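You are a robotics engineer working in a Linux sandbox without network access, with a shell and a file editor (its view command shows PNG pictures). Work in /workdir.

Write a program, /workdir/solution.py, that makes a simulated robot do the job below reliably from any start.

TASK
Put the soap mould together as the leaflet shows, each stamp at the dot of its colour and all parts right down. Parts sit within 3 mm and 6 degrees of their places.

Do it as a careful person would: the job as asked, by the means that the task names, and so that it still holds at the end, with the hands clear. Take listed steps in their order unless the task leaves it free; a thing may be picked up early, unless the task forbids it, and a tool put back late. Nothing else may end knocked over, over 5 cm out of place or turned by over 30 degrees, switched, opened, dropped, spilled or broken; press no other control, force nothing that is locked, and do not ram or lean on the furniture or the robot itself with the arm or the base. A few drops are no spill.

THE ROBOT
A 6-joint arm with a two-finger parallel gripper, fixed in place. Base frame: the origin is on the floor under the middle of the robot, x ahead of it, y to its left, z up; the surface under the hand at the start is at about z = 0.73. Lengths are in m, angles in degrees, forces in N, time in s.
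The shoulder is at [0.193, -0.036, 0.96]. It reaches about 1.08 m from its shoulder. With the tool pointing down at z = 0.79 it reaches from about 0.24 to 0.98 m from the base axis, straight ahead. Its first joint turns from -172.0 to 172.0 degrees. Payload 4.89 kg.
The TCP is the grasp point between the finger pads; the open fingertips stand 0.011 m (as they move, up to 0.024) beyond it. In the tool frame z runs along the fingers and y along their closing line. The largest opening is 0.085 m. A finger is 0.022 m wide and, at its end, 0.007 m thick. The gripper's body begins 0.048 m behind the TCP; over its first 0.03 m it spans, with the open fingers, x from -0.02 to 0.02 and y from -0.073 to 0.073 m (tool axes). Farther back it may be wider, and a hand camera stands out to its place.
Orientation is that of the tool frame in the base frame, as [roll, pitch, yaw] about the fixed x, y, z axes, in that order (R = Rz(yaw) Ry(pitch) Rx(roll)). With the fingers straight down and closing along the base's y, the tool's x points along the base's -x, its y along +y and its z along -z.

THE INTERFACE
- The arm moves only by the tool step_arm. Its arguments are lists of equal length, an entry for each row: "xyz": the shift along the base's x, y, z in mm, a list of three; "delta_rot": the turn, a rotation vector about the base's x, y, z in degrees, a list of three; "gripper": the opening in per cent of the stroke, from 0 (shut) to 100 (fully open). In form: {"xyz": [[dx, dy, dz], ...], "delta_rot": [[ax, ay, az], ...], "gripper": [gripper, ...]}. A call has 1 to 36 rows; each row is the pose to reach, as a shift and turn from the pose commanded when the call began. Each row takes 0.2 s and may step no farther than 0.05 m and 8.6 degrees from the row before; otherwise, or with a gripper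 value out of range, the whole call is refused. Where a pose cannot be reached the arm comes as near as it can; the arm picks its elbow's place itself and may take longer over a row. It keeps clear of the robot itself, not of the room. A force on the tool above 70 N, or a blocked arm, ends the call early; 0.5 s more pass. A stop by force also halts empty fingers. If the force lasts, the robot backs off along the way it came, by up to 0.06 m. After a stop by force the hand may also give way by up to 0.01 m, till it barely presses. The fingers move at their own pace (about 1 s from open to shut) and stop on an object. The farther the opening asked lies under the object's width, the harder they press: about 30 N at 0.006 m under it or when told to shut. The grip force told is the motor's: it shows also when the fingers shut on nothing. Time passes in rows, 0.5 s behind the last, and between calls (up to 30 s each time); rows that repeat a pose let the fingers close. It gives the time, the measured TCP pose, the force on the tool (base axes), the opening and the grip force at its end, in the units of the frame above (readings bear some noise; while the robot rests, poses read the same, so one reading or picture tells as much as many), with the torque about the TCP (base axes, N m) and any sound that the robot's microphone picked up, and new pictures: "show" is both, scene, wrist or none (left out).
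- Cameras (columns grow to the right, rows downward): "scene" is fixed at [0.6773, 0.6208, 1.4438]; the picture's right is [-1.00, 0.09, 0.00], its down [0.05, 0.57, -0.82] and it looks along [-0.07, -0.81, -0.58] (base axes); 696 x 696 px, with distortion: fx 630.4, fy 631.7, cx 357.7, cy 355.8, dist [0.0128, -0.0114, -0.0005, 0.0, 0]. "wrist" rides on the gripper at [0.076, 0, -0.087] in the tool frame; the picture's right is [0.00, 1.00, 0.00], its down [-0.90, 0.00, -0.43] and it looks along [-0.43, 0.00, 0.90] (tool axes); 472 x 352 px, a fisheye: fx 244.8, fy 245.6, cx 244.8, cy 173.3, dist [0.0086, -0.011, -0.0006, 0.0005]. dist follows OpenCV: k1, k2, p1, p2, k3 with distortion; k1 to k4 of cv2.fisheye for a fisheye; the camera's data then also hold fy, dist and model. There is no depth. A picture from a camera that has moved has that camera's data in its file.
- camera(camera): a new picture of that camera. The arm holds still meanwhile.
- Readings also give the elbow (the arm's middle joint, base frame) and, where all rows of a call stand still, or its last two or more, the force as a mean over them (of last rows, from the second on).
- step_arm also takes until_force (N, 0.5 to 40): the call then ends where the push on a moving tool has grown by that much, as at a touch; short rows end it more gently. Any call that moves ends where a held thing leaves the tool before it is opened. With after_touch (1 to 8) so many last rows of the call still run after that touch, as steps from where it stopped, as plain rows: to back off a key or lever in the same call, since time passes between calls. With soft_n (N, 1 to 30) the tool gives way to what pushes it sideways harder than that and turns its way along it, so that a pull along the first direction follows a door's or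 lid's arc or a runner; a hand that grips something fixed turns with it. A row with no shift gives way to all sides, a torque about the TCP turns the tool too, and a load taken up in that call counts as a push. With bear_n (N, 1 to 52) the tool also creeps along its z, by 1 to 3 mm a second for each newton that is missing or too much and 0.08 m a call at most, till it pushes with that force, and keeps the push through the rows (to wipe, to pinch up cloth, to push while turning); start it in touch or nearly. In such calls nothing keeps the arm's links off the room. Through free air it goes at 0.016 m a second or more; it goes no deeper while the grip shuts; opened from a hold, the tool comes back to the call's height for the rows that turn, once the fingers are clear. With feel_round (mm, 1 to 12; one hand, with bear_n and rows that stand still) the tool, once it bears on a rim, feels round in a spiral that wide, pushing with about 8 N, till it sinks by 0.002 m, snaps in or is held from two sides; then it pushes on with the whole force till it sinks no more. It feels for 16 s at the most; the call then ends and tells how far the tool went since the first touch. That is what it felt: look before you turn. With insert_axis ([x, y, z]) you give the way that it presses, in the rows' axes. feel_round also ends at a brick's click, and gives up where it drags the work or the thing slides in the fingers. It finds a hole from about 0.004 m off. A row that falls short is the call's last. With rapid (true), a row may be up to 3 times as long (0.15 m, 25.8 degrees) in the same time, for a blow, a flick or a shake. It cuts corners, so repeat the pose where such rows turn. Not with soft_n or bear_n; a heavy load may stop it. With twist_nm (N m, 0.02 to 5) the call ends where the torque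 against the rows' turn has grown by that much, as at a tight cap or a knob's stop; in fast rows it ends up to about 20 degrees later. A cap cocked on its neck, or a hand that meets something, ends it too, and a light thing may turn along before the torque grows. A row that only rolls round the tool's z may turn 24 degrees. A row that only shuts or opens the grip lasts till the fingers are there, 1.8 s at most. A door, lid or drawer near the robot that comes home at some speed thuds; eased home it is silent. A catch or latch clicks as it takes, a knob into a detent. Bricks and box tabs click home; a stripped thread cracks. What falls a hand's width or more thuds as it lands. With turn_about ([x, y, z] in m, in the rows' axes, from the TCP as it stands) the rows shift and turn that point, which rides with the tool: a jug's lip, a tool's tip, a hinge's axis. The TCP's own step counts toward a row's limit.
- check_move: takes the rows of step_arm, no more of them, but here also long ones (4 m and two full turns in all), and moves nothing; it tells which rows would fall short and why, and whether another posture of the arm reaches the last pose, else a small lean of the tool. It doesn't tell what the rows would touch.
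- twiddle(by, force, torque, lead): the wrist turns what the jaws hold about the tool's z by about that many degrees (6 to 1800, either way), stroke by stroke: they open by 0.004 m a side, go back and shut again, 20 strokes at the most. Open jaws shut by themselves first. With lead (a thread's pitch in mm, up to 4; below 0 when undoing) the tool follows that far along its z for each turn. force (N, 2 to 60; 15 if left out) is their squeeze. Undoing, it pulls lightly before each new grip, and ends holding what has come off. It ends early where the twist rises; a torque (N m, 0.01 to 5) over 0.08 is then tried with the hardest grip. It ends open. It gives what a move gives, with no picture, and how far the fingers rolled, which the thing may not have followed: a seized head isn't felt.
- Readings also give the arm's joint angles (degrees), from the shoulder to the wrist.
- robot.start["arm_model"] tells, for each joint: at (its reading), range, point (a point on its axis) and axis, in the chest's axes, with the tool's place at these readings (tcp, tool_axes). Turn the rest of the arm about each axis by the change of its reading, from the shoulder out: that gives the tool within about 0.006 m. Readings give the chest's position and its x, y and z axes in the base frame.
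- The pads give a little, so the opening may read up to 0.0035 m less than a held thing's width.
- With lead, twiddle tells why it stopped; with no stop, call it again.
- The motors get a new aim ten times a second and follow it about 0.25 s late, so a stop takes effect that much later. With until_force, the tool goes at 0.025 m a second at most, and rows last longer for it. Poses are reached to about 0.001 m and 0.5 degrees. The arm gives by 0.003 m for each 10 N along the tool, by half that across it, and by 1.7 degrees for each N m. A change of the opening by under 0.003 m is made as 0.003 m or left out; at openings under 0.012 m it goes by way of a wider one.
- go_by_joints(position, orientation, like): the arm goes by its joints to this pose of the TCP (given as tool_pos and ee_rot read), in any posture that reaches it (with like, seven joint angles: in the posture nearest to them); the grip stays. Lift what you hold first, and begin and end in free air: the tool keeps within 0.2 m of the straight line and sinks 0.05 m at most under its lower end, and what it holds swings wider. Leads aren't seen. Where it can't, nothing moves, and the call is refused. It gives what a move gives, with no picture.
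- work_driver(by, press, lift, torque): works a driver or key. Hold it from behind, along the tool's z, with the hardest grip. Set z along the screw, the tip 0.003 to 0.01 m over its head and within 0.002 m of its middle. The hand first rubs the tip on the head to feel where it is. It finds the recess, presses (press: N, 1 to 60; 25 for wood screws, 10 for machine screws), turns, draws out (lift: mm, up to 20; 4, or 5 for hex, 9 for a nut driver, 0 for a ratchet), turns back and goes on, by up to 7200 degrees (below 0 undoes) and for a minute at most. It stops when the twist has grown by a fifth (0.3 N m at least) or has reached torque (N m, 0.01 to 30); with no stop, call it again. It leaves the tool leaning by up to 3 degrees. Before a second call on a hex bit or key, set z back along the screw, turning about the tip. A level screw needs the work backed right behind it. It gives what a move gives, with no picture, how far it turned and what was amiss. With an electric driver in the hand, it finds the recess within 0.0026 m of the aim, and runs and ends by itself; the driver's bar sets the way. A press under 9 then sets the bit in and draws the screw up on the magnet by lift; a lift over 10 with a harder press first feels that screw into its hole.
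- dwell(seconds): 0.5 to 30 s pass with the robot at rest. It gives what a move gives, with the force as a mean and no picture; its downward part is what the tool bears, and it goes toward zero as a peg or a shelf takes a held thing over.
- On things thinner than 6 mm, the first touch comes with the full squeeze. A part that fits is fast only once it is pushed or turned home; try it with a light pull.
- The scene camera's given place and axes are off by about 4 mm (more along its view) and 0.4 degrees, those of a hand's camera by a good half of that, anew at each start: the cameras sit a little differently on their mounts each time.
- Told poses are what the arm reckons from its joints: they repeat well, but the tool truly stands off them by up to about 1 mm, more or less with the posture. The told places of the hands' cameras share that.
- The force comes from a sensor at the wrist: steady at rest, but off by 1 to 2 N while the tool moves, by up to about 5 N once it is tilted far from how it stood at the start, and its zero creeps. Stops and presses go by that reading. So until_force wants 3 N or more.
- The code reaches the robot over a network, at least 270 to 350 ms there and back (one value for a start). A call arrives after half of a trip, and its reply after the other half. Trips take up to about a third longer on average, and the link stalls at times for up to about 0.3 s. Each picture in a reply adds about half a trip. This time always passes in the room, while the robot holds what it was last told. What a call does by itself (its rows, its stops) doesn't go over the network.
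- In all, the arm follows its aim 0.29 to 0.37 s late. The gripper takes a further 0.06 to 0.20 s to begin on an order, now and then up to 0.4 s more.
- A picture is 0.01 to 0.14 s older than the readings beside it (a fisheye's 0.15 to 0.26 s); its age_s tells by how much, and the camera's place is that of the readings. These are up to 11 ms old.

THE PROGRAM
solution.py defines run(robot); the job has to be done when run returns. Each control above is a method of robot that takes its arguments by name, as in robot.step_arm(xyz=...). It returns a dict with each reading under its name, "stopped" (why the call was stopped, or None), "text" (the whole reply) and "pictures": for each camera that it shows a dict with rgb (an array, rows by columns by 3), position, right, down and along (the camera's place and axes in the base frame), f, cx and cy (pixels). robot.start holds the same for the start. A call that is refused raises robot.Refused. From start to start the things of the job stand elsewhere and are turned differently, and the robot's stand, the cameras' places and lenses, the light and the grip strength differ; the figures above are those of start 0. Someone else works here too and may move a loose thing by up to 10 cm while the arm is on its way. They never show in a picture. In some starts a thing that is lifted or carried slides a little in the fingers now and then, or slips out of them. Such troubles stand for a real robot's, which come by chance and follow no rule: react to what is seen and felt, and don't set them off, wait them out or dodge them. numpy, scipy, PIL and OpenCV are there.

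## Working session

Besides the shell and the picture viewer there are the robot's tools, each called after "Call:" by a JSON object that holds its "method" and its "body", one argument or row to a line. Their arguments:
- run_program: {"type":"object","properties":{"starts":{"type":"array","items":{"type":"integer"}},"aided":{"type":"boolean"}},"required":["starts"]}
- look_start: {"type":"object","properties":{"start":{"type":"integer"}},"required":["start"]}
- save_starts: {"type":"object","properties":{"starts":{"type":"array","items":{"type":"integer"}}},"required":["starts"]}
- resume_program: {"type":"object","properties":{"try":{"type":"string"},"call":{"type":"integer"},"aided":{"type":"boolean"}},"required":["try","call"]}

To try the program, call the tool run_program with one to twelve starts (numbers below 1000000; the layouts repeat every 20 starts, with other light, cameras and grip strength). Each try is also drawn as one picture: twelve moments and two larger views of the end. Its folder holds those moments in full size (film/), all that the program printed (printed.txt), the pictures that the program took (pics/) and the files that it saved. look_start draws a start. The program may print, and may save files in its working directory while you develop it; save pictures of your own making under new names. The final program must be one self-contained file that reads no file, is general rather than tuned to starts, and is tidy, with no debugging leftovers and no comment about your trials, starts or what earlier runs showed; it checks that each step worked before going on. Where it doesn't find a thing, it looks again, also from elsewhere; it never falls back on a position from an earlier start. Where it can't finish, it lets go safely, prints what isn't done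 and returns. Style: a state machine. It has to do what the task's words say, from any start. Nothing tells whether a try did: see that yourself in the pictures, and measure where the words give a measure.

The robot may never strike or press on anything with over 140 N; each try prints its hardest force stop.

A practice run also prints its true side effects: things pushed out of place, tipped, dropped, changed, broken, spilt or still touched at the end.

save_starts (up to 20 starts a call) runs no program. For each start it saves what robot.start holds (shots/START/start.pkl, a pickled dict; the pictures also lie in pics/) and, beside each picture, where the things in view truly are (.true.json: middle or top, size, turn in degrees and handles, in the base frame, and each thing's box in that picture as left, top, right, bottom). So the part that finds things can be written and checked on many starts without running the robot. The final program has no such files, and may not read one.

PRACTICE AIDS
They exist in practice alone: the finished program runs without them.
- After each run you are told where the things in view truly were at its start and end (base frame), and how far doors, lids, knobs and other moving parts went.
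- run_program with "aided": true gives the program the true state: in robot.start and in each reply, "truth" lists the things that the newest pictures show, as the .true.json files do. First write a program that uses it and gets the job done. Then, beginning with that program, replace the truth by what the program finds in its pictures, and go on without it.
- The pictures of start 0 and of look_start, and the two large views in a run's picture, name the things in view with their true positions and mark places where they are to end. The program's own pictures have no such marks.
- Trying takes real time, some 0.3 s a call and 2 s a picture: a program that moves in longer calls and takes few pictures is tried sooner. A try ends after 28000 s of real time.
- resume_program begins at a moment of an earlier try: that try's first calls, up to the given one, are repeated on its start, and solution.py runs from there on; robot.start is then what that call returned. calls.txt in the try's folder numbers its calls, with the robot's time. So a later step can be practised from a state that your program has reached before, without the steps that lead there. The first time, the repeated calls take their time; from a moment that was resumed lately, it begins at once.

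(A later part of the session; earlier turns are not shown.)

```bash
cd /workdir; cat src/h_job.py
```

```text
# ---------------------------------------------------------------- the job

GUARD = 5.0                 # N: a push that ends a careful move
SEATED = (1.8, 1.7, 4.0)    # mm aside, mm too high, degrees: what counts as sitting in its seat
UNSEATED = (3.0, 3.0, 6.0)  # and what, seen from farther off, calls for a closer look
RAISED = (0, 2.5, 5, 8, 12, 16, 20, 25, 30, 36)     # heights at which a part may have got stuck
HOPS = ((0, 0), (2.5, 0), (-2.5, 0), (0, 2.5), (0, -2.5), (5, 0), (-5, 0))      # where a missed seat is felt for
MOST_SETBACKS, MOST_IN_A_ROW = 45, 14
BED_COLOURS = ("bed", "wood", *STAMP_COLOURS)
RIGHT_THERE = (1, 1, 1, 1.5, 1.5, 1.5)
IN_ITS_SEAT = (1, 1, 1, 0.3, 0.3, 1)
RIGHT_DOWN = (0.3, 0.3, 0.001, 0.001, 0.001, 0.5)
IN_A_RACK = (1, 1, 0.1, 0.3, 0.3, 1)
ABOUT_THERE = (3, 3, 3, 5, 5, 5)


class Setback(Exception):
    """A step did not work out. It may name the state to go on with."""

    def __init__(self, trouble, then=None):
        super().__init__(trouble)
        self.then = then


class Job:
    """The state machine. Each state is a method that does one step, checks it and returns the next state."""

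    def __init__(self, robot):
        self.robot, self.arm, self.camera = robot, Arm(robot), Camera()
        self.sample = View(robot.start["pictures"]["wrist"], self.arm.tool, 85, self.camera)
        self.eye = inverse(self.arm.tool) @ self.sample.pose
        self.random = np.random.default_rng(0)
        self.bed = self.table = self.frame = None
        self.boards, self.loose, self.seats = [], [], []
        self.part = self.move = None        # the part in work and its planned transfer
        self.views = []                     # the latest views of it
        self.held = self.trace = None       # the part in the hand, in the tool frame, and its edges as last seen
        self.setbacks = self.in_a_row = 0   # in all, and since a part last went home
        self.misses = 0                     # setbacks with the present grip

    def run(self):
        state = self.find_bed
        while state:
            try:
                state = state()
            except (Setback, self.robot.Refused) as trouble:
                print(f"{state.__name__}: {trouble}")
                self.setbacks, self.in_a_row, self.misses = self.setbacks + 1, self.in_a_row + 1, self.misses + 1
                hopeful = self.setbacks < MOST_SETBACKS and self.in_a_row < MOST_IN_A_ROW
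                state = (getattr(trouble, "then", None) or self.recover) if hopeful else self.finish

    # ------------------------------------------------ what is known

    @property
    def mould(self):
        return [self.bed] + [seat.part for seat in self.seats if seat.part] if self.bed else []

    @property
    def others(self):
        """Everything on the table but the part in work."""
        return [thing for thing in self.mould + self.boards + self.loose if thing is not self.part]

    @property
    def hand(self):
        return Hand(self.arm.opening, self.held)

    @property
    def load(self):
        """The held part where it is now."""
        return self.held.at(self.arm.tool @ self.held.pose)

    @property
    def target(self):
        """Where the held part is to go."""
        return self.move.seat.nearest(self.load, self.bed) if self.move.seat else self.move.target

    def space(self, *more):
        return Space(self.arm.model, self.table, self.others + list(more))

    def open_seats(self, part=None):
        """The empty seats of the leaflet's current step that the part fits."""
        empty = [seat for seat in self.seats if not seat.part]
        return [seat for seat in empty if seat.step == empty[0].step
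                and (part is None or part.is_a(seat.shape, seat.colour))]

    def planner(self):
        return Planner(self.space(), self.bed, self.open_seats(self.part), 0.7 * self.in_a_row, self.random)

    def tool_for(self, height, aside=(0, 0, 0)):
        """The tool pose that holds the part so high over its target, and so far aside along the base axes."""
        return moved(self.target, UP * height + aside) @ inverse(self.held.pose)

    def still_to_go(self):
        """How high the held part's worst corner is over its target."""
        points = corners(self.part.shape.bounds)
        return np.max((apply(self.load.pose, points) - apply(self.target, points))[:, 2])

    def on_mould(self, thing):
        return np.all(abs(apply(inverse(self.bed.pose), thing.centre)[:2]) < BED.size[:2] / 2)

    def in_hole(self, part):
        """Whether the part is a pin with its head over a hole of the rack or of the mould."""
        holes = self.racked(PIN) + [self.bed.pose @ seat.place for seat in self.seats if seat.shape is PIN]
        offsets = apply(part.pose, PIN_HEAD) - apply_each(np.array(holes), PIN_HEAD[None])[:, 0]
        return part.shape is PIN and np.any((np.linalg.norm(offsets[:, :2], axis=1) < 6) & (offsets[:, 2] > -4))

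    def racked(self, shape):
        """The poses in which the racks hold such parts."""
        return [board.pose @ place for owner, place in RACK_PLACES
                for board in self.boards if board.shape is STAMP_BOARD and owner is shape]

    def built_in(self, seat):
        """Whether later parts hold the seat's part in, so that it is not to be taken out again."""
        return (seat.shape in (STAMP, LONG_WALL, SHORT_WALL)
                and any(other.part and other.step > seat.step for other in self.seats))

    def count_in(self):
        """Counts the part in work as done if the latest views show it in an open seat, and nowhere better."""
        part, others = self.part, self.others
        seat = next((seat for seat in self.open_seats(part) if seat.misfit(part, self.bed)[0] < 12), None)
        if not seat:
            return False
        home = seat.nearest(part, self.bed)
        if part.shape is LONG_WALL and not self.built_in(seat):
            wall = slots_checked(part.at(home), self.views, others)
            if seat.misfit(wall, self.bed)[2] > 90:
                part.pose = wall.pose
                return False
        raised = [moved(home, UP * height) for height in RAISED if height <= KINDS[part.shape].entry]
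        down = best_fit(part, [home], self.views, others, RIGHT_DOWN)
        rival = best_fit(part, [part.pose, *raised], self.views, others, IN_ITS_SEAT)
        if DEBUG: print('   sits', round(down[0], 2), seat.misfit(part.at(down[1]), self.bed), 'rival', round(rival[0], 2), seat.misfit(part.at(rival[1]), self.bed), 'col', round(colour_share(part.at(down[1]), self.views, others)[0], 2))
        share, part.pose = rival if rival[0] > down[0] + 0.06 else down
        seat.askew = share < 0.44 or any(seat.misfit(part, self.bed) > np.add(SEATED, 0.15 * min(self.in_a_row, 5)))
        if colour_share(part, self.views, others)[0] < 0.1 or seat.askew and not self.built_in(seat):
            return False
        part.pose = home
        self.loose.remove(part)
        seat.part, self.part, self.in_a_row = part, None, 0
        return True

    # ------------------------------------------------ moving

    def expect(self, arrived, trouble):
        """Raises a setback if the held part is gone or a move ended early."""
        self.check_grip()
        if not arrived:
            raise Setback(f"{trouble} ({self.arm.stopped or 'out of reach'})")

    def check_grip(self):
        if self.held and self.arm.opening < self.move.width - 2.2:
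            self.held = None
            self.arm.set_jaws(self.move.width + 6)
            raise Setback(f"the {self.part.name} slipped out of the fingers")

    def rise(self, floor=OVERHEAD):
        """Lifts the hand till all of it and its load are above the floor."""
        tool = self.arm.tool
        lift = floor - self.hand.least(lowest, tool[None])[0]
        if lift > 1:
            self.expect(self.arm.go(self.space().raised(tool, tool[2, 3] + lift), step=25), "stopped while rising")

    def travel(self, goal):
        """Goes to the goal over everything, and feels its way down where it ends among things."""
        lying = [self.part] if self.part and not self.held else []
        path = self.space(*lying).route(self.arm.tool, goal, self.hand)
        if path is None:
            raise Setback("no free way")
        high = np.flatnonzero(self.hand.least(lowest, path) > OVERHEAD - 14)
        split = high[-1] + 1 if len(high) else 0
        self.expect(self.arm.follow(path[:split]), "stopped on the way")
        self.expect(self.arm.run(path[split:], until_force=GUARD + 1), "touched something on the way down")

    def descend(self):
        """Lowers the held part slowly, straight down, till it touches."""
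        self.arm.go(moved(self.arm.tool, -UP * max(self.still_to_go() + 4, 2)), step=1, until_force=GUARD)
        self.check_grip()

    def wiggle(self, radius, offset):
        """Presses the held part down lightly and moves it round in a spiral, till it drops off what it stands on."""
        tool = self.tool_for((self.load.centre - self.held.at(self.target).centre)[2], offset)
        frame, steps = shift(*self.load.centre), np.arange(1, 37)
        reach = np.interp(steps, (0, 4, 28, 33, 36), (0, 0.4, 1, 1, 0)) * radius
        yaw = min(1.5, 70 * radius / self.part.shape.size[:2].max()) * np.sin(steps * np.pi / 3)
        press = np.minimum(steps, 2.2 if self.part.shape is PIN else 3)
        self.arm.run([frame @ shift(r * np.sin(a), r * np.cos(a), -z) @ turn("z", angle) @ inverse(frame) @ tool
                      for r, a, z, angle in zip(reach, steps * np.pi / 4, press, yaw)])
        self.check_grip()

    def open_hand(self):
        if self.arm.jaws < 85 and not self.held:
            self.rise()
            self.arm.set_jaws(85)

    def let_go(self, play):
        self.part.pose, self.held = self.load.pose, None
        self.arm.set_jaws(max(self.move.width, self.arm.opening) + play)
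        clear = self.arm.tool @ shift(z=-APPROACH)
        self.arm.go(clear, step=12)
        self.expect(gap_between(self.arm.tool, clear)[0] < APPROACH / 3, "stopped while drawing back")

    # ------------------------------------------------ looking

    def look(self):
        picture = self.robot.camera(camera="wrist")["pictures"]["wrist"]
        view = View(picture, self.arm.tool, self.arm.opening, self.camera)
        self.arm.tool = view.told @ inverse(self.eye)
        return view

    def outlooks(self, space, points, aims, distance):
        self.open_hand()
        outlooks = Outlooks(space, self.hand, self.sample, self.eye, points, aims, distance, self.random)
        if not len(outlooks.tools):
            raise Setback("no place to look from")
        return outlooks

    def look_from(self, tool):
        self.travel(tool)
        view = self.look()
        if self.held:
            view.leave_out(self.load)
        return view

    def look_at(self, thing, distance=185, spins=(None, None)):
        """Views of a thing from different sides."""
        skin = apply(thing.pose, thing.shape.skin)
        points = self.random.choice(skin[skin[:, 2] >= np.median(skin[:, 2])], 24)
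        hiding = [other for other in self.others if other is not thing]
        outlooks = self.outlooks(Space(self.arm.model, self.table, hiding), points, [points.mean(0)], distance)
        return [self.look_from(outlooks.pick(self.arm.tool, spin)) for spin in spins]

    def look_round(self, count):
        """Views that together cover the table."""
        points = apply(self.frame, grid(box(1300, (-300, 260), 20), 45))
        if self.table:
            points = points[self.table.read(self.table.inside, points) > 0]
        outlooks = self.outlooks(self.space(), points, apply(self.frame, grid(box(1200, (-250, 150), 0), 100)), 330)
        tools = [outlooks.pick(self.arm.tool, 0) for _ in range(count)]
        tools.sort(key=lambda tool: apply(inverse(self.frame), tool[:3, 3])[0])
        if gap_between(tools[0], self.arm.tool)[0] > gap_between(tools[-1], self.arm.tool)[0]:
            tools.reverse()
        return [self.look_from(tool) for tool in tools]

    def follow_bed(self, views, others, slack=LEVEL):
        """Refines the place of the bed with all that sits on it; says whether the views bear it out."""
        if not views:
            return False
        group = [thing.at(thing.pose) for thing in self.mould]
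        align(group, views, others, (8, *NEAR), slack)
        shares, counts = np.array([edge_share(thing, views, [*others, *(t for t in group if t is not thing)])
                                   for thing in group]).T
        if DEBUG: print('   bed', round(shares @ counts / max(counts.sum(), 1), 2), (to_twist(inverse(self.bed.pose) @ group[0].pose) * [1, 1, 1, 57, 57, 57])[[0, 1, 5]].round(1))
        if shares @ counts < max(0.38 * counts.sum(), 40):
            return False
        for thing, refined in zip(self.mould, group):
            thing.pose = refined.pose
        return True

    def locate_bed(self, views):
        """Follows the bed, or looks for it anew if it has been moved, with all that sits on it."""
        if self.follow_bed(views_of(self.bed, views), []):
            return
        place = flat_places(BED, BED_COLOURS, views, Plan(self.bed.pose, 720, 600, 4))[0][1]
        place = min((place @ half for half in HALF_TURNS), key=lambda p: gap_between(p, self.bed.pose)[1])
        motion = place @ inverse(self.bed.pose)
        for thing in self.mould:
            thing.pose = motion @ thing.pose
        if not self.follow_bed(views_of(self.bed, views), []):
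            for thing in self.mould:
                thing.pose = inverse(motion) @ thing.pose
            raise Setback("the bed is not seen clearly")

    def measure_part(self, reaches, slack):
        """Fits the part in work to the latest views of it; says how well they bear it out."""
        part, others = self.part, self.others
        align([part], self.views, others, reaches, slack)
        settled = righted(part, part.pose[:3, 2], self.views, others) if self.in_hole(part) else None
        part.pose = (settled or levelled(part, self.views, others)).pose
        return credit(part, self.views, others)

    def follow_part(self):
        """Makes sure with a new view that the part in work lies where it did, and refines its pose."""
        self.views.append(self.look())
        if DEBUG: print('   near', np.array([edge_share(self.part, self.views[-1:], self.others)[0], colour_share(self.part, self.views[-1:], self.others)[0]]))
        if confirmed(self.part, self.views[-1:], self.others, RIGHT_THERE, least=0.12) is None:
            raise Setback(f"the {self.part.name} is not where it was")
        self.measure_part((3, 2, 1.5), RIGHT_THERE)

    def follow_hold(self, slants=(0,)):
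        """Takes a view; the held part counts as unmoved unless that clearly shows it slid or swung in the fingers."""
        view, seen = self.look(), Thing(self.trace, self.held.colour, self.load.pose)
        if edge_share(seen, [view], self.mould)[0] < 0.8:
< truncated lines 293-300 >
...raise Setback("the bed is not where it was", then=self.refind_bed)

    def check_seats(self, views):
        """Counts those parts as loose again that the views show out of place, or not at all."""
        for seat in self.seats:
            if not seat.part or seat.doubts >= 2:
                continue
            others, near = [thing for thing in self.mould if thing is not seat.part], views_of(seat.part, views)
            seen = confirmed(seat.part, near, others, IN_ITS_SEAT, least=0.35)
            share, count = colour_share(seat.part, near, others)
            if DEBUG and (share < 0.25 or seen and np.any(seat.misfit(seen, self.bed) > (1.5, 1.5, 2))): print('   seat', seat.name, seen and seat.misfit(seen, self.bed), round(share, 2))
            if count > 40 and share < 0.08 or seen and np.any(seat.misfit(seen, self.bed) > UNSEATED):
                print(f"the {seat.name} may not sit right")
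                self.loose.append(seat.part)
                seat.part, seat.doubts = None, seat.doubts + 1

    def gather(self, search, shape, colour, count, earlier):
        """Adds the things of one sort to the loose ones: those that lie as expected, then those found anew."""
        racked = [(Thing(shape, colour, place), IN_A_RACK) for place in self.racked(shape)]
        earlier = [thing for thing in earlier if thing.is_a(shape, colour)]
        expected = racked + [(thing, ABOUT_THERE) for thing in earlier]
        while sum(thing.is_a(shape, colour) for thing in self.mould + self.loose) < count:
            if expected:
                thing, slack = expected.pop(0)
                found = confirmed(thing, search.views, self.others, slack)
            elif not (found := search.find(shape, colour, self.others)):
                if not earlier:
                    return
                thing = earlier.pop()       # not seen from afar: worth a look from near by
                found = None if is_known(thing, self.others) else thing
            self.loose += [found] if found else []

    # ------------------------------------------------ states

    def find_bed(self):
        self.bed = None
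        for bearing in np.roll((-45, 0, -85, 45, 90), -self.in_a_row):
            around = turn("z", bearing)
            view = self.look_from(around @ shift(520, 0, 1080) @ turn("y", -22) @ DOWN)
            plan = Plan(around @ shift(700, 0, TABLE_Z), 900, 1200, 6)
            score, place = flat_places(BED, BED_COLOURS, [view], plan)[0]
            if DEBUG: print('   bed', round(score, 2))
            if score > 0.55:
                self.bed = Thing(BED, "bed", place)
                return self.calibrate
        raise Setback("the mould bed is not in sight")

    def calibrate(self):
        """Learns the camera's colour cast and its place on its mount from the bed, and reads the dots."""
        bed = self.bed
        self.frame = max((bed.pose @ half for half in HALF_TURNS), key=lambda p: p[:2, 1] @ p[:2, 3])
        views = self.look_at(bed, 230, spins=(-100, 0, 100))
        beside = apply(self.frame, np.vstack([grid(box(280, y, 0), 6) for y in ((-170, -85), (85, 120))]))
        self.camera.balance(np.median(np.vstack([view.colours(beside) for view in views]), 0))
        self.camera.mount = np.eye(4)
        bed.pose = flat_places(BED, BED_COLOURS, views, Plan(self.frame, 600, 420, 3))[0][1]
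        align([bed], views, (), (12, 8, 6, 5, 4, 3, 3, 2, 2, 1.5, 1.5), LEVEL, calibrate=True)
        bed.pose = max((bed.pose @ half for half in HALF_TURNS), key=lambda p: read_dots(bed.at(p), views))
        align([bed], views, (), (2, 1.5, 1.5), LEVEL, calibrate=True)
        likeness, dots = read_dots(bed, views)
        if DEBUG: print('   cal', np.array([credit(bed, [view], ()) for view in views]), round(likeness, 2), to_twist(self.camera.mount)[:3], self.camera.grey)
        if min(credit(bed, [view], ()) for view in views) < 0.4 or likeness < 0.8:
            raise Setback("the bed is not seen clearly")
        self.seats = leaflet(dots)
        return self.survey

    def survey(self):
        """Finds the bed, the boards and all loose parts anew."""
        self.part = None
        views = self.look_round(10 if self.table else 12)
        if self.table:
            views += self.look_at(self.bed, 250)
        self.table = self.table or Table(self.frame, views)
        self.locate_bed(views)
        earlier, self.loose = self.loose, []
        self.boards = find_boards(views, self.table, self.mould)
        search = Search(views, self.table, self.random)
        for shape, colour, count in KIT:
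            self.gather(search, shape, colour, count, earlier)
        if not any(map(self.on_mould, self.loose)):
            self.check_seats(views)
        if DEBUG: print('   found', len(self.boards), len(self.mould) - 1 + len(self.loose))
        return self.choose

    def choose(self):
        """Takes up the part of the leaflet's current step that is easiest, or else one that lies on the mould."""
        if not self.open_seats():
            return self.final_check
        wanted = [part for part in self.loose if self.open_seats(part)]
        if not wanted:
            raise Setback(f"no {self.open_seats()[0].name} is in sight")
        costs = []
        for part in wanted:
            self.part = part
            move = self.planner().first_move(part)
            costs.append((move.cost if move else 99) - 100 * self.on_mould(part))
        if DEBUG: print('   costs', np.array(costs).round(1))
        self.part = wanted[np.argmin(costs)]
        return self.inspect

    def inspect(self):
        """Measures the part from near by and plans its transfer."""
        part, before = self.part, self.part.at(self.part.pose)
        self.views = self.look_at(part)
        if self.on_mould(part):
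            self.follow_bed(self.views, [part], (5, 5, 0.001, 0.001, 0.001, 3))
            if self.count_in():
                return self.choose
        align([part], self.views, self.others, (8, 6, *NEAR), ABOUT_THERE)
        if not self.move or np.any(np.array(gap_between(part.pose, self.move.target)) > 12):
            if part.colour == "wood" and part.pose[2, 2] < 0.7:     # only its chamfer tells which way is up
                self.views += self.look_at(part, 135)
            part.pose = best_twin(levelled(part, self.views, self.others), self.views, self.others).pose
            if part.shape is LONG_WALL:
                part.pose = slots_checked(part, self.views, self.others).pose
        worth = self.measure_part((1.5,), RIGHT_THERE)
        if worth < 0.5 and not self.on_mould(part) or worth < 0.3:
            if DEBUG: print('   POOR', round(worth, 2))
            self.views += self.look_at(part, 230)
            found = Search(self.views, self.table, self.random).find(part.shape, part.colour, self.others)
            if found and credit(found, self.views, self.others) > self.measure_part(NEAR, ABOUT_THERE):
                part.pose = found.pose
            worth = self.measure_part(NEAR, ABOUT_THERE)
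        if DEBUG: print('   inspect', round(worth, 2), part.centre.round(), part.pose[2, :3])
        if self.count_in():
            return self.choose
        if worth < 0.25:
            self.loose.remove(part)
            self.part = None
            raise Setback(f"the {part.name} is not where it was")
        if np.linalg.norm(part.heart - before.heart) > 20:
            raise Setback(f"the {part.name} has been moved")
        self.move = self.planner().first_move(part)
        if not self.move:
            raise Setback(f"no way to take the {part.name}")
        if DEBUG: print('   plan', round(self.move.cost, 1), 'seat' if self.move.seat else 'TABLE', 'lean', np.degrees(np.arccos(-(np.array([part.pose, self.move.target]) @ self.move.grasp)[:, 2, 2].clip(-1, 1))).round(), self.move.slant or '')
        return self.pick

    def pick(self):
        part, move, arm = self.part, self.move, self.arm
        self.rise()
        arm.set_jaws(move.opening)
        self.travel(part.pose @ move.grasp @ shift(z=-APPROACH))
        self.follow_part()
        grasp = part.pose @ move.grasp
        lined_up = grasp @ shift(z=5 - APPROACH)
        arm.run([*straight(arm.tool, lined_up, 10), *straight(lined_up, grasp, 4)], until_force=GUARD)
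        self.expect(gap_between(arm.tool, grasp)[0] < 2.5, "the fingers did not get there")
        self.follow_part()
        self.trace = traced(part, self.views[-1], self.others)
        missed = to_twist(inverse(arm.tool) @ part.pose @ move.grasp)
        arm.set_jaws(0)
        if DEBUG: print('   grip', move.width, round(arm.opening, 1), (missed * [1, 1, 1, 57, 57, 57]).round(1))
        if not -2 < arm.opening - move.width < 2 + 0.4 * abs(move.slant):
            arm.set_jaws(move.opening)
            raise Setback(f"the fingers did not close on the {part.name}")
        self.held, self.misses = part.at(from_twist(missed * (1, 0, 1, 0, 1, 0)) @ inverse(move.grasp)), 0
        return self.lift

    def lift(self):
        slotted = self.part.shape in (PIN, DIVIDER) and self.part.pose[2, 2] > 0.9
        way = self.part.pose[:3, 2] * 35 if slotted else UP * 18
        self.expect(self.arm.go(moved(self.arm.tool, way), step=5, until_force=20), "the part does not come up")
        self.rise()
        if self.move.slant:         # the jaws may have turned the part square to them
            self.follow_hold(np.linspace(0, self.move.slant, int(abs(self.move.slant) / 4) + 1))
            self.move.grasp = inverse(self.held.pose)
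        return self.carry

    def carry(self):
        """Checks how the part sits in the fingers and brings it over the place where it goes."""
        view = self.follow_hold()
        self.trace = traced(self.load, view, ())
        grasp, move = inverse(self.held.pose), self.move
        if self.misses or gap_between(grasp, move.grasp)[1] > 5:
            planner, grasps = self.planner(), [Grasps(grasp[None], np.zeros(1), move.width, move.opening)]
            move = (planner.plan(self.part, grasps, least_stops=int(self.misses >= 2))
                    or planner.anywhere(self.load, grasps))
            if not move:
                raise Setback(f"no place to put the {self.part.name} down")
            self.move = move
        kind = KINDS[self.part.shape]
        if not move.seat:
            self.travel(moved(move.target, UP * 20) @ grasp)
            return self.set_down
        self.travel(moved(move.target, UP * (kind.entry + 30)) @ grasp)
        return self.line_up

    def set_down(self):
        """Stands the part on the table, to be taken anew."""
        self.follow_hold()
        self.expect(self.arm.go(self.tool_for(6), step=4, until_force=GUARD), "the place is not free")
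        self.descend()
        if DEBUG: print('   down', round(self.still_to_go(), 1))
        self.expect(self.still_to_go() < 7, "the place is not free")
        self.let_go(16)
        return self.inspect

    def line_up(self):
        """Lines the part up with its seat by sight."""
        kind = KINDS[self.part.shape]
        for height in (kind.entry + 9, kind.entry + 3.5):
            self.follow_both()
            berth = self.target[:3, :3] @ kind.berth
            self.expect(self.arm.run(straight(self.arm.tool, self.tool_for(height + 2, berth), 5)
                                     + [self.tool_for(height, berth)], until_force=GUARD), "the way down is not free")
        return self.insert

    def insert(self):
        """Lowers the part into its seat. It feels round for a seat that it misses, and works it off a ledge."""
        entry = KINDS[self.part.shape].entry
        home = 1.2 if entry < 10 else 5
        across = unit(np.cross(self.arm.tool[:3, 1], UP))
        for along, aside in HOPS if entry > 10 else HOPS[:1]:
            offset = along * across + aside * np.cross(UP, across)
            self.arm.run([self.tool_for(entry + 3, offset)] * 2)
            for radius in (2, 2.8, 3.5, 0):
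                self.descend()
                if entry < 10 or self.still_to_go() > home:
                    self.follow_both()
                if DEBUG: print('   in', round(self.still_to_go(), 1), (to_twist(inverse(self.target) @ self.load.pose) * [1, 1, 1, 57, 57, 57])[[0, 1, 5]].round(1))
                if self.still_to_go() < (home if radius else max(3.2, entry - 12)):
                    self.let_go(6)
                    return self.verify
                if not radius or entry > 10 and self.still_to_go() > entry - 1 and radius > 2:
                    break
                self.wiggle(radius, offset)
            self.expect(self.arm.go(moved(self.arm.tool, UP * (entry + 3 - min(self.still_to_go(), entry))), step=4),
                        "stopped while rising")
        raise Setback(f"the {self.part.name} does not go into its seat")

    def verify(self):
        """Makes sure from several sides that the part has stayed right down in its seat."""
        part = self.part
        self.views = [self.look(), *self.look_at(part)]
        self.follow_bed(self.views, [part], (2, 2, 0.001, 0.001, 0.001, 1))
        if not self.count_in():
            raise Setback(f"the {part.name} may not sit right", then=self.inspect)
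        return self.choose

    def final_check(self):
        self.part = None
        views = self.look_at(self.bed, 250, spins=(None,) * 4)
        self.locate_bed(views)
        self.check_seats(views)
        if self.open_seats():
            raise Setback("the mould may not be complete", then=self.choose)
        return self.finish

    def refind_bed(self):
        """Looks for the bed, with the part in the hand."""
        self.rise()
        self.locate_bed(self.look_at(self.bed, 280))
        self.misses = min(self.misses, 1) if self.in_a_row < 4 else self.misses
        return self.carry

    def recover(self):
        """Gets the hand clear after a setback and takes up the work again."""
        if self.held and self.misses > 4:
            self.abandon()
        self.rise()
        if self.held:
            return self.carry
        return self.survey if self.seats else self.find_bed

    def abandon(self):
        """Lowers the held part onto whatever is under it and lets go."""
        drop = lowest(self.load.pose[None], self.part.shape.solids)[0] - TABLE_Z
        self.arm.go(moved(self.arm.tool, -UP * (drop + 2)), step=3, until_force=GUARD)
        self.let_go(10)

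    def finish(self):
        """Lets go of anything still held, gets the hand clear and reports."""
        with contextlib.suppress(Setback, self.robot.Refused):
            if self.held:
                self.abandon()
            self.rise(OVERHEAD + 80)
        faults = [seat.name for seat in self.seats if not seat.part or seat.askew] if self.seats else ["all of it"]
        print("Not done: " + ", ".join(faults) if faults else "The mould is put together.")
        return None


def run(robot):
    Job(robot).run()
```

```bash
cd /workdir; sed -n 288,304p src/h_job.py; cat src/g_plan.py
```

```text
    def follow_hold(self, slants=(0,)):
        """Takes a view; the held part counts as unmoved unless that clearly shows it slid or swung in the fingers."""
        view, seen = self.look(), Thing(self.trace, self.held.colour, self.load.pose)
        if edge_share(seen, [view], self.mould)[0] < 0.8:
            motion = motion_in_hand(seen, self.arm.tool @ between_pads(self.move.width), slants, view, self.mould)
            self.held.pose = inverse(self.arm.tool) @ motion @ seen.pose
        return view

    def follow_both(self):
        """Takes a view of the held part over the bed, and refines the place of either."""
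        if not self.follow_bed([self.follow_hold()], [self.load], (5, 5, 0.001, 0.001, 0.001, 3)):
            raise Setback("the bed is not where it was", then=self.refind_bed)

    def check_seats(self, views):
        """Counts those parts as loose again that the views show out of place, or not at all."""
        for seat in self.seats:


# ---------------------------------------------------------------- room to move

AMPLE = 25.0        # gaps are not told apart beyond this
APPROACH = 45.0     # the hand comes in and leaves along its fingers from this far
STAND_RADIUS, STAND_TOP = 240.0, 805.0      # the robot's own pedestal
SLANTS = (-32, -24, -16, -8, 8, 16, 24, 32)
OVERHEAD = 828.0    # what travels stays above this height, clear of all that stands on the table


def box_gaps(poses, own, other):
    """The least gap between boxes at each pose and other boxes, along the best separating axis."""
    turns, axes = poses[:, :3, :3], np.broadcast_to(np.eye(3), (len(poses), 3, 3))
    crossed = np.cross(axes[:, :, None], transposed(turns)[:, None]).reshape(-1, 9, 3)
    axes = transposed(np.concatenate([axes, transposed(turns), unit(crossed + 1e-6)], 1))
    apart = (apply_each(poses, own.mean(1)) @ axes)[:, :, None] - (other.mean(1) @ axes)[:, None]
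    spans = ((np.ptp(own, axis=1) @ abs(transposed(turns) @ axes))[:, :, None]
             + (np.ptp(other, axis=1) @ abs(axes))[:, None])
    return (abs(apart) - spans / 2).max(3).min((1, 2))


def ball_gaps(centres, radii, boxes):
    """The least gap between each row of balls and the boxes."""
    outside = np.maximum(abs(centres[:, :, None] - boxes.mean(1)) - np.ptp(boxes, axis=1) / 2, 0)
    return (np.linalg.norm(outside, axis=3).min(2) - radii).min(1)


class Space:
    """The room that the table, the tall things behind it and the things on it leave."""

    def __init__(self, model, table, things):
        self.model, self.table, self.things = model, table, things

    def _tall_gap(self, points, radii=0.0):
        return (self.table.read(self.table.room, points) - radii - 15).min(1) if self.table else AMPLE

    def thing_gaps(self, poses, boxes):
        points = apply_each(poses, corners(boxes))
        low, high, gaps = points.min(1) - AMPLE, points.max(1) + AMPLE, np.full(len(poses), AMPLE)
        for thing in self.things:
            extent = apply(thing.pose, corners(thing.shape.bounds))
            near = np.flatnonzero(np.all((low < extent.max(0)) & (high > extent.min(0)), 1))
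            for rows in np.array_split(near, len(near) // 500 + 1):
                gaps[rows] = np.minimum(gaps[rows],
                                        box_gaps(inverse(thing.pose) @ poses[rows], boxes, thing.shape.solids))
        return np.minimum(gaps, self._tall_gap(points))

    def gaps(self, poses, boxes):
        return np.minimum(self.thing_gaps(poses, boxes), lowest(poses, boxes) - TABLE_Z)

    def arm_gaps(self, tools, load=None):
        """How far the wrist and forearm keep from everything at each pose; minus infinity where it is out of reach."""
        centres, radii = self.model.balls(tools)
        above = centres[..., 2] - radii
        off_stand = np.maximum(np.linalg.norm(centres[..., :2], axis=2) - radii - STAND_RADIUS, above - STAND_TOP)
        gaps = np.minimum(np.minimum(above - TABLE_Z, off_stand).min(1), self._tall_gap(centres, radii))
        for thing in self.things:
            gaps = np.minimum(gaps, ball_gaps(apply(inverse(thing.pose), centres), radii, thing.shape.bounds[None]))
        if load:
            local = apply_each(inverse(tools @ load.pose), centres)
            gaps = np.minimum(gaps, ball_gaps(local, radii, load.shape.bounds[None]))
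        return np.where(self.model.reaches(tools), gaps, -np.inf)

    def raised(self, tool, height):
        """The pose raised to the height, and drawn in as far as the arm needs to reach it."""
        lift, inward = UP * max(height - tool[2, 3], 0), self.model.inward(tool)
        tries = np.array([moved(tool, lift + inward * d) for d in sorted(range(-90, 300, 15), key=abs)])
        return tries[self.model.reaches(tries).argmax()]

    def route(self, start, end, hand):
        """A free way between two poses, as low and direct as can be, or None."""
        ends = np.array([start, end])
        margin = min(10, hand.least(self.gaps, ends).min() - 1)
        arm_margin = np.clip(self.arm_gaps(ends, hand.load).min() - 8, -12, 5)
        swing = self.model.swing(start, end)
        overhead = OVERHEAD + np.max(swing[:, 2, 3] - hand.least(lowest, swing))
        nearby = np.all(np.array(gap_between(start, end)) < (50, 20))
        ways = [(overhead + extra, bow) for extra in (0, 50, 130, 240) for bow in (0, 70, 150, 250)]
        for height, bow in [(0, 0)] * int(nearby) + ways:
            up, over = (self.raised(tool, height) for tool in ends)
            path = np.array([*straight(start, up, 15), *self.model.swing(up, over, bow), *straight(over, end, 15)])
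            beyond = np.linalg.norm(path[:, :3, 3] - start[:3, 3], axis=1) > 30
            if (np.all(self.arm_gaps(path[beyond], hand.load) > arm_margin)
                    and hand.least(self.gaps, path).min() > margin):
                return path
        if DEBUG: print('   route', start[:3, 3], end[:3, 3], margin, hand.least(self.gaps, path).min(), len(path), hand.least(self.gaps, path).argmin(), np.flatnonzero(~self.model.reaches(path))[[0, -1] if not self.model.reaches(path).all() else []], np.flatnonzero(self.arm_gaps(path, hand.load) <= arm_margin)[:3], np.degrees(self.model.solve(ends)[0]).round().ravel())
        return None


# ---------------------------------------------------------------- grasps

@dataclass
class Grasps:
    """Tool poses in a part's frame that pinch one width of it, with what each costs."""
    tools: np.ndarray
    costs: np.ndarray
    width: float
    opening: float
    slant: float = 0.0      # degrees by which the pads are not parallel to the part's faces

    def only(self, rows, extra=0.0):
        return replace(self, tools=self.tools[rows], costs=(self.costs + extra)[rows])


def between_pads(width):
    """The middle between the pads where they bear on a part, in the tool frame."""
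    return shift(z=tip_reach(width) - 8)


def pinches(block, axis):
    """Tool poses all round a block that close across one axis of it."""
    size, axes = block[1] - block[0], np.roll(np.eye(3), 1 - axis, 0)
    steps = np.maximum(size / 10, 2)
    thin = (size < 5) & (np.arange(3) != axis)
    counts = np.where(thin | (np.arange(3) == axis), 0, (size / 2 + 4) // steps)
    tips = block.mean(0) + np.array(list(itertools.product(*(
        np.arange(-n, n + 1) * step for n, step in zip(counts, steps)))))
    turns = [pose(rotation=axes.T) @ turn("y", pitch) @ side @ shift(z=-tip_reach(size[axis]))
             for pitch in range(0, 360, 15) for side in HALF_TURNS]
    tools = np.array([moved(np.array(turns), tip) for tip in tips]).reshape(-1, 4, 4)
    for across in np.flatnonzero(thin):     # a finger's corner reaches just short of the far face
        reach = size[across] / 2 - 0.8 - 11 * abs(tools[:, across, 0])
        tools[:, across, 3] += np.sign(tools[:, across, 2].round(3)) * reach
    return tools


def grip_costs(shape, block, axis, tools):
    """What speaks against pinches: little pad on the block, pad far from the tips, a long lever."""
    width = np.ptp(block[:, axis])
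    pad = grid(box(22, 0, (tip_reach(width) - 30, tip_reach(width))), 2)
    touching = True
    for side in (-width / 2, width / 2):
        points = apply_each(np.float32(tools), np.float32(pad + (0, side, 0)))
        touching &= np.all((points > block[0]) & (points < block[1]) | (np.arange(3) == axis), 2)
    area = touching.sum(1) * 4.0
    middle = touching @ pad * 4 / np.maximum(area, 1)[:, None]
    lever = (apply_each(tools, middle[:, None])[:, 0] - shape.centre) * np.where(shape.size > 50, 1, 0.2)
    costs = (np.maximum(260 / np.maximum(area, 1) - 1, 0) * 0.9 + abs(middle[:, 0]) / 4
             + np.maximum(tip_reach(width) - middle[:, 2] - 9, 0) / 4
             + np.linalg.norm(lever, axis=1) * (0.02 + KINDS[shape].weight / 50))
    return np.where(area >= 8, costs, np.inf)


@functools.cache
def grasps_of(shape, slant=0):
    """Every way to pinch the shape with enough of the pads, the hand clear of it."""
    families = []
    for block, axis in KINDS[shape].grips:
        width = np.ptp(block[:, axis])
        opening = width + 16 + 0.6 * abs(slant)
        tools = pinches(block, axis) @ between_pads(width) @ turn("x", slant) @ inverse(between_pads(width))
        costs = grip_costs(shape, block, axis, tools)
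        grasps = Grasps(tools, costs, width, min(opening, 85), slant).only(np.isfinite(costs))
        hand = hand_boxes(min(opening - 8, 85), approach=APPROACH)
        families.append(grasps.only(np.concatenate([
            (box_gaps(some, hand[:4], shape.solids) > 3) & (box_gaps(some, hand[4:], shape.solids) > 3.9)
            for some in np.array_split(grasps.tools, 12)])))
    return families


def strain(model, tools):
    """What speaks against tool poses: a lean of the hand, and joints near the ends of their travel."""
    joints, reached = model.solve(tools)
    spare = np.degrees(np.minimum(joints - model.limits[:, 0], model.limits[:, 1] - joints)).min(1)
    lean = np.degrees(np.arccos(np.clip(-tools[:, 2, 2], -1, 1)))
    return np.where(reached & (lean < 68), (lean / 35) ** 2 + np.maximum(12 - spare, 0) / 8, np.inf)


def hand_costs(space, tools, width, opening, rise):
    """What it costs to bring the hand to each pose, work the jaws and lift; infinite where it cannot."""
    model = space.model
    costs = strain(model, tools)
    rows = np.flatnonzero(np.isfinite(costs))
    before = tools[rows] @ shift(z=-APPROACH)
    overhead = np.any([model.reaches(moved(before, UP * 90 + model.inward(before) * d)) for d in (0, 60, 150)], 0)
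    rows = rows[model.reaches(before) & overhead & model.reaches(moved(tools[rows], UP * rise))]
    gaps = space.gaps(tools[rows], hand_boxes(opening, width, APPROACH))
    rows, gaps = rows[gaps > 0.6], gaps[gaps > 0.6]
    fine = np.minimum(space.arm_gaps(tools[rows]), space.arm_gaps(tools[rows] @ shift(z=-APPROACH))) > 10
    result = np.full(len(tools), np.inf)
    result[rows[fine]] = (costs[rows] + np.maximum(1 - gaps / 6, 0) ** 2 * 3)[fine]
    return result


@dataclass
class Move:
    """One transfer of a part: how it is taken, and where it goes. Without a seat it goes on the table."""
    cost: float
    grasp: np.ndarray
    width: float
    opening: float
    slant: float
    target: np.ndarray
    seat: Seat = None


class Planner:
    """Finds the next transfer on a part's way into one of the seats."""

    def __init__(self, space, bed, seats, whim, random):
        self.space, self.bed, self.seats = space, bed, seats
        self.whim, self.random = whim, random

    def takes(self, part, slant=0):
        """The grasps that can take the part as it lies."""
        spins = KINDS[PIN].symmetries[:6] if part.shape is PIN else [STAND]
        rise = 40 if part.shape in (PIN, DIVIDER) and part.pose[2, 2] > 0.9 else 20
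        found = []
        for family in grasps_of(part.shape, slant):
            tools = np.concatenate([spin @ family.tools for spin in spins])
            costs = np.tile(family.costs, len(spins)) + self.whim * self.random.random(len(tools))
            level = abs((part.pose @ tools)[:, 2, 1]) < (0.3 if part.shape is PIN else 0.75)
            for opening, extra in ((family.opening, 0), (max(family.opening - 10, family.width + 6), 1.5)):
                grasps = Grasps(tools[level], costs[level] + extra, family.width, opening, slant)
                more = hand_costs(self.space, part.pose @ grasps.tools, grasps.width, opening, rise)
                found.append(grasps.only(np.isfinite(more), more))
                level[level] = ~(more < 1.5)
        return [grasps for grasps in found if len(grasps.costs)]

    def puts(self, part, families, targets, play, rise):
        """For each target pose the best move there, if there is one."""
        moves = [None] * len(targets)
        for grasps in families if len(targets) else ():
            pitches = np.round(grasps.tools[:, :3, :3].reshape(-1, 9), 2)
            groups = np.unique(pitches, axis=0, return_inverse=True)[1].ravel()
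            grasps = grasps.only(np.concatenate([rows[np.argsort(grasps.costs[rows])[:8]] for rows in (
                np.flatnonzero(groups == group) for group in np.unique(groups))]))
            tools = (targets[:, None] @ grasps.tools).reshape(-1, 4, 4)
            costs = hand_costs(self.space, tools, grasps.width, min(grasps.width + play, 85), rise)
            for i, row in enumerate(costs.reshape(len(targets), -1) + grasps.costs):
                if row.min() < (moves[i].cost if moves[i] else np.inf):
                    moves[i] = Move(row.min(), grasps.tools[row.argmin()], grasps.width, grasps.opening,
                                    grasps.slant, targets[i])
        return moves

    def into_seat(self, part, families):
        best = None
        for seat in self.seats:
            for move in filter(None, self.puts(part, families, seat.poses(self.bed), 6, KINDS[part.shape].entry + 30)):
                joints = self.space.model.solve(np.array([part.pose, move.target]) @ move.grasp)[0]
                move.cost += abs(joints[1, 5] - joints[0, 5]) / 6 + abs(joints[1, 5]) / 10
                if best is None or move.cost < best.cost:
                    move.seat, best = seat, move
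        return best

    def _spots(self, shape, stands):
        """Poses in which a part could be set down on the bare table, at the roomiest places within easy reach."""
        table = self.space.table
        points = table.points[::3, ::3][table.inside[::3, ::3] > 30]
        room = np.minimum(table.read(table.room, points) - 60, table.read(table.inside, points)).clip(max=110)
        for thing in self.space.things:
            local = apply(inverse(thing.pose), points + UP * 10)[:, None]
            room = np.minimum(room, ball_gaps(local, 0, thing.shape.bounds[None]))
        worth = room - abs(np.linalg.norm((points - self.space.model.base)[:, :2], axis=1) - 580) / 6
        lying = np.array([turn("z", heading(table.frame) + yaw) @ stand @ shift(*-shape.centre)
                          for stand in stands for yaw in range(0, 360, 30)])
        lying = moved(lying, -UP * lowest(lying, shape.solids)[:, None])
        spots = []
        while len(spots) < 3 and worth.max() > -20:
            point = points[worth.argmax()]
            targets = moved(lying, point)
            on_table = table.read(table.inside, apply_each(targets, corners(shape.bounds))).min(1) > 12
            targets = targets[on_table & (self.space.thing_gaps(targets, shape.solids) > 12)]
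            worth[np.linalg.norm(points - point, axis=1) < (130 if len(targets) else 40)] = -np.inf
            spots += [targets] if len(targets) else []
        return np.concatenate(spots) if spots else lying[:0]

    def onto_table(self, part, families, stands):
        """The moves that set the part down on the table, grouped by how it then stands, best first."""
        groups = {}
        for move in sorted(filter(None, self.puts(part, families, self._spots(part.shape, stands), 16, 20)),
                           key=lambda move: move.cost):
            groups.setdefault(tuple(move.target[2, :3].round()), []).append(move)
        return list(groups.values())

    def onward(self, part, families, stops):
        """The best move that brings the part into a seat with just so many stops on the table."""
        if not stops or not families:
            return self.into_seat(part, families)
        best = None
        for group in self.onto_table(part, families, KINDS[part.shape].stands):
            for move in group[:5 if stops == 1 else 1]:
                there = part.at(move.target)
                later = self.onward(there, self.takes(there), stops - 1)
                if later:
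                    move.cost += later.cost + 3
                    best = move if best is None or move.cost < best.cost else best
        return best

    def plan(self, part, families=None, least_stops=0):
        """The best next move; more stops on the table are looked into only while the best is poor."""
        families = self.takes(part) if families is None else families
        best = None
        for stops in range(least_stops, 3):
            move = self.onward(part, families, stops)
            if move and (best is None or move.cost < best.cost):
                best = move
            if best and best.cost < 7 + 9 * stops:
                break
        return best

    def fetch(self, part):
        """A slanted pinch that brings a part from where the jaws cannot get square to it, and leaves it as it lay."""
        stand = max(KINDS[part.shape].stands, key=lambda stand: stand[2, :3] @ part.pose[2, :3])
        families = [grasps.only(slice(None), abs(slant) / 10) for slant in SLANTS for grasps in self.takes(part, slant)]
        for move in sum(self.onto_table(part, families, [stand]), [])[:4]:
            if later := self.plan(part.at(move.target)):
                return replace(move, cost=move.cost + later.cost + 5)
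        return None

    def first_move(self, part):
        """The best move for a part that is not yet held, or None."""
        move = self.plan(part)
        fetch = None if move and move.cost < 16 else self.fetch(part)
        return min(filter(None, (move, fetch)), key=lambda move: move.cost, default=None)

    def anywhere(self, load, families):
        """A move that just puts a held part on the table: so that it stands, or else as it hangs."""
        for stands in (KINDS[load.shape].stands, [pose(rotation=load.pose[:3, :3])]):
            if groups := self.onto_table(load, families, stands):
                return groups[0][0]
        return None


# ---------------------------------------------------------------- where to look from

class Outlooks:
    """Tool poses from which the camera sees given points; it picks them to complement each other."""
    LEANS = np.array([turn("z", toward) @ turn("y", lean) @ turn("z", spin) @ DOWN
                      for lean in (0, 14, 28, 42) for toward in range(0, 360, 45 if lean else 360)
                      for spin in range(0, 360, 30)])
    NEED = np.array([1.0, 1.0, 0.7, 0.3, 0.1])

    def __init__(self, space, hand, sample, eye, points, aims, distance, random):
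        ray = (self.LEANS @ eye)[:, :3, :3] @ unit(np.array([0, -0.29, 1]))
        tools = moved(self.LEANS, -(self.LEANS @ eye)[:, :3, 3] - distance * ray)
        tools = np.concatenate([moved(tools, aim) for aim in aims])
        tools = moved(tools, UP * np.maximum(OVERHEAD - 12 - hand.least(lowest, tools), 0)[:, None])
        tools = random.permutation(tools[np.isfinite(strain(space.model, tools))])[:900]
        self.tools = tools[(hand.least(space.gaps, tools) > 12) & (space.arm_gaps(tools, hand.load) > 10)]
        self.model, self.points = space.model, points
        eyes = self.tools @ eye
        rays = points - eyes[:, None, :3, 3]
        covered = sample.locate_local(rays @ eyes[:, :3, :3])[2]
        for thing in space.things if len(aims) == 1 else ():
            local = apply(inverse(thing.pose), np.broadcast_to(points, rays.shape).reshape(-1, 3))
            covered &= ~screened(local, local - rays.reshape(-1, 3) @ thing.pose[:3, :3],
                                 thing.shape.boxes).reshape(covered.shape)
        self.worth = covered * np.minimum(distance / np.linalg.norm(rays, axis=2), 1) ** 1.5
        self.rays, self.novelty = unit(rays), np.ones(covered.shape)
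        self.times_seen = np.zeros(len(points), int)

    def pick(self, start, spin=None):
        """The most telling pose still left, not too far from start; spin asks for an angle of the last joint."""
        joints = self.model.solve(self.tools)[0]
        far = abs(joints - self.model.solve(start)[0]) @ (0, 0, 0, 0.1, 0.1, 0.15)
        if spin is not None:
            far = (joints[:, 5] - np.radians(spin)) ** 2 * 4
        need = self.NEED[np.minimum(self.times_seen, len(self.NEED) - 1)]
        best = np.argmax((self.worth * self.novelty) @ need * np.exp(-far - strain(self.model, self.tools) / 4))
        seen = self.worth[best] > 0.3
        apart = np.linalg.norm(self.rays - self.rays[best], axis=2) / 0.7
        self.novelty = np.where(seen, np.minimum(self.novelty, apart), self.novelty)
        self.times_seen += seen
        return self.tools[best]
```

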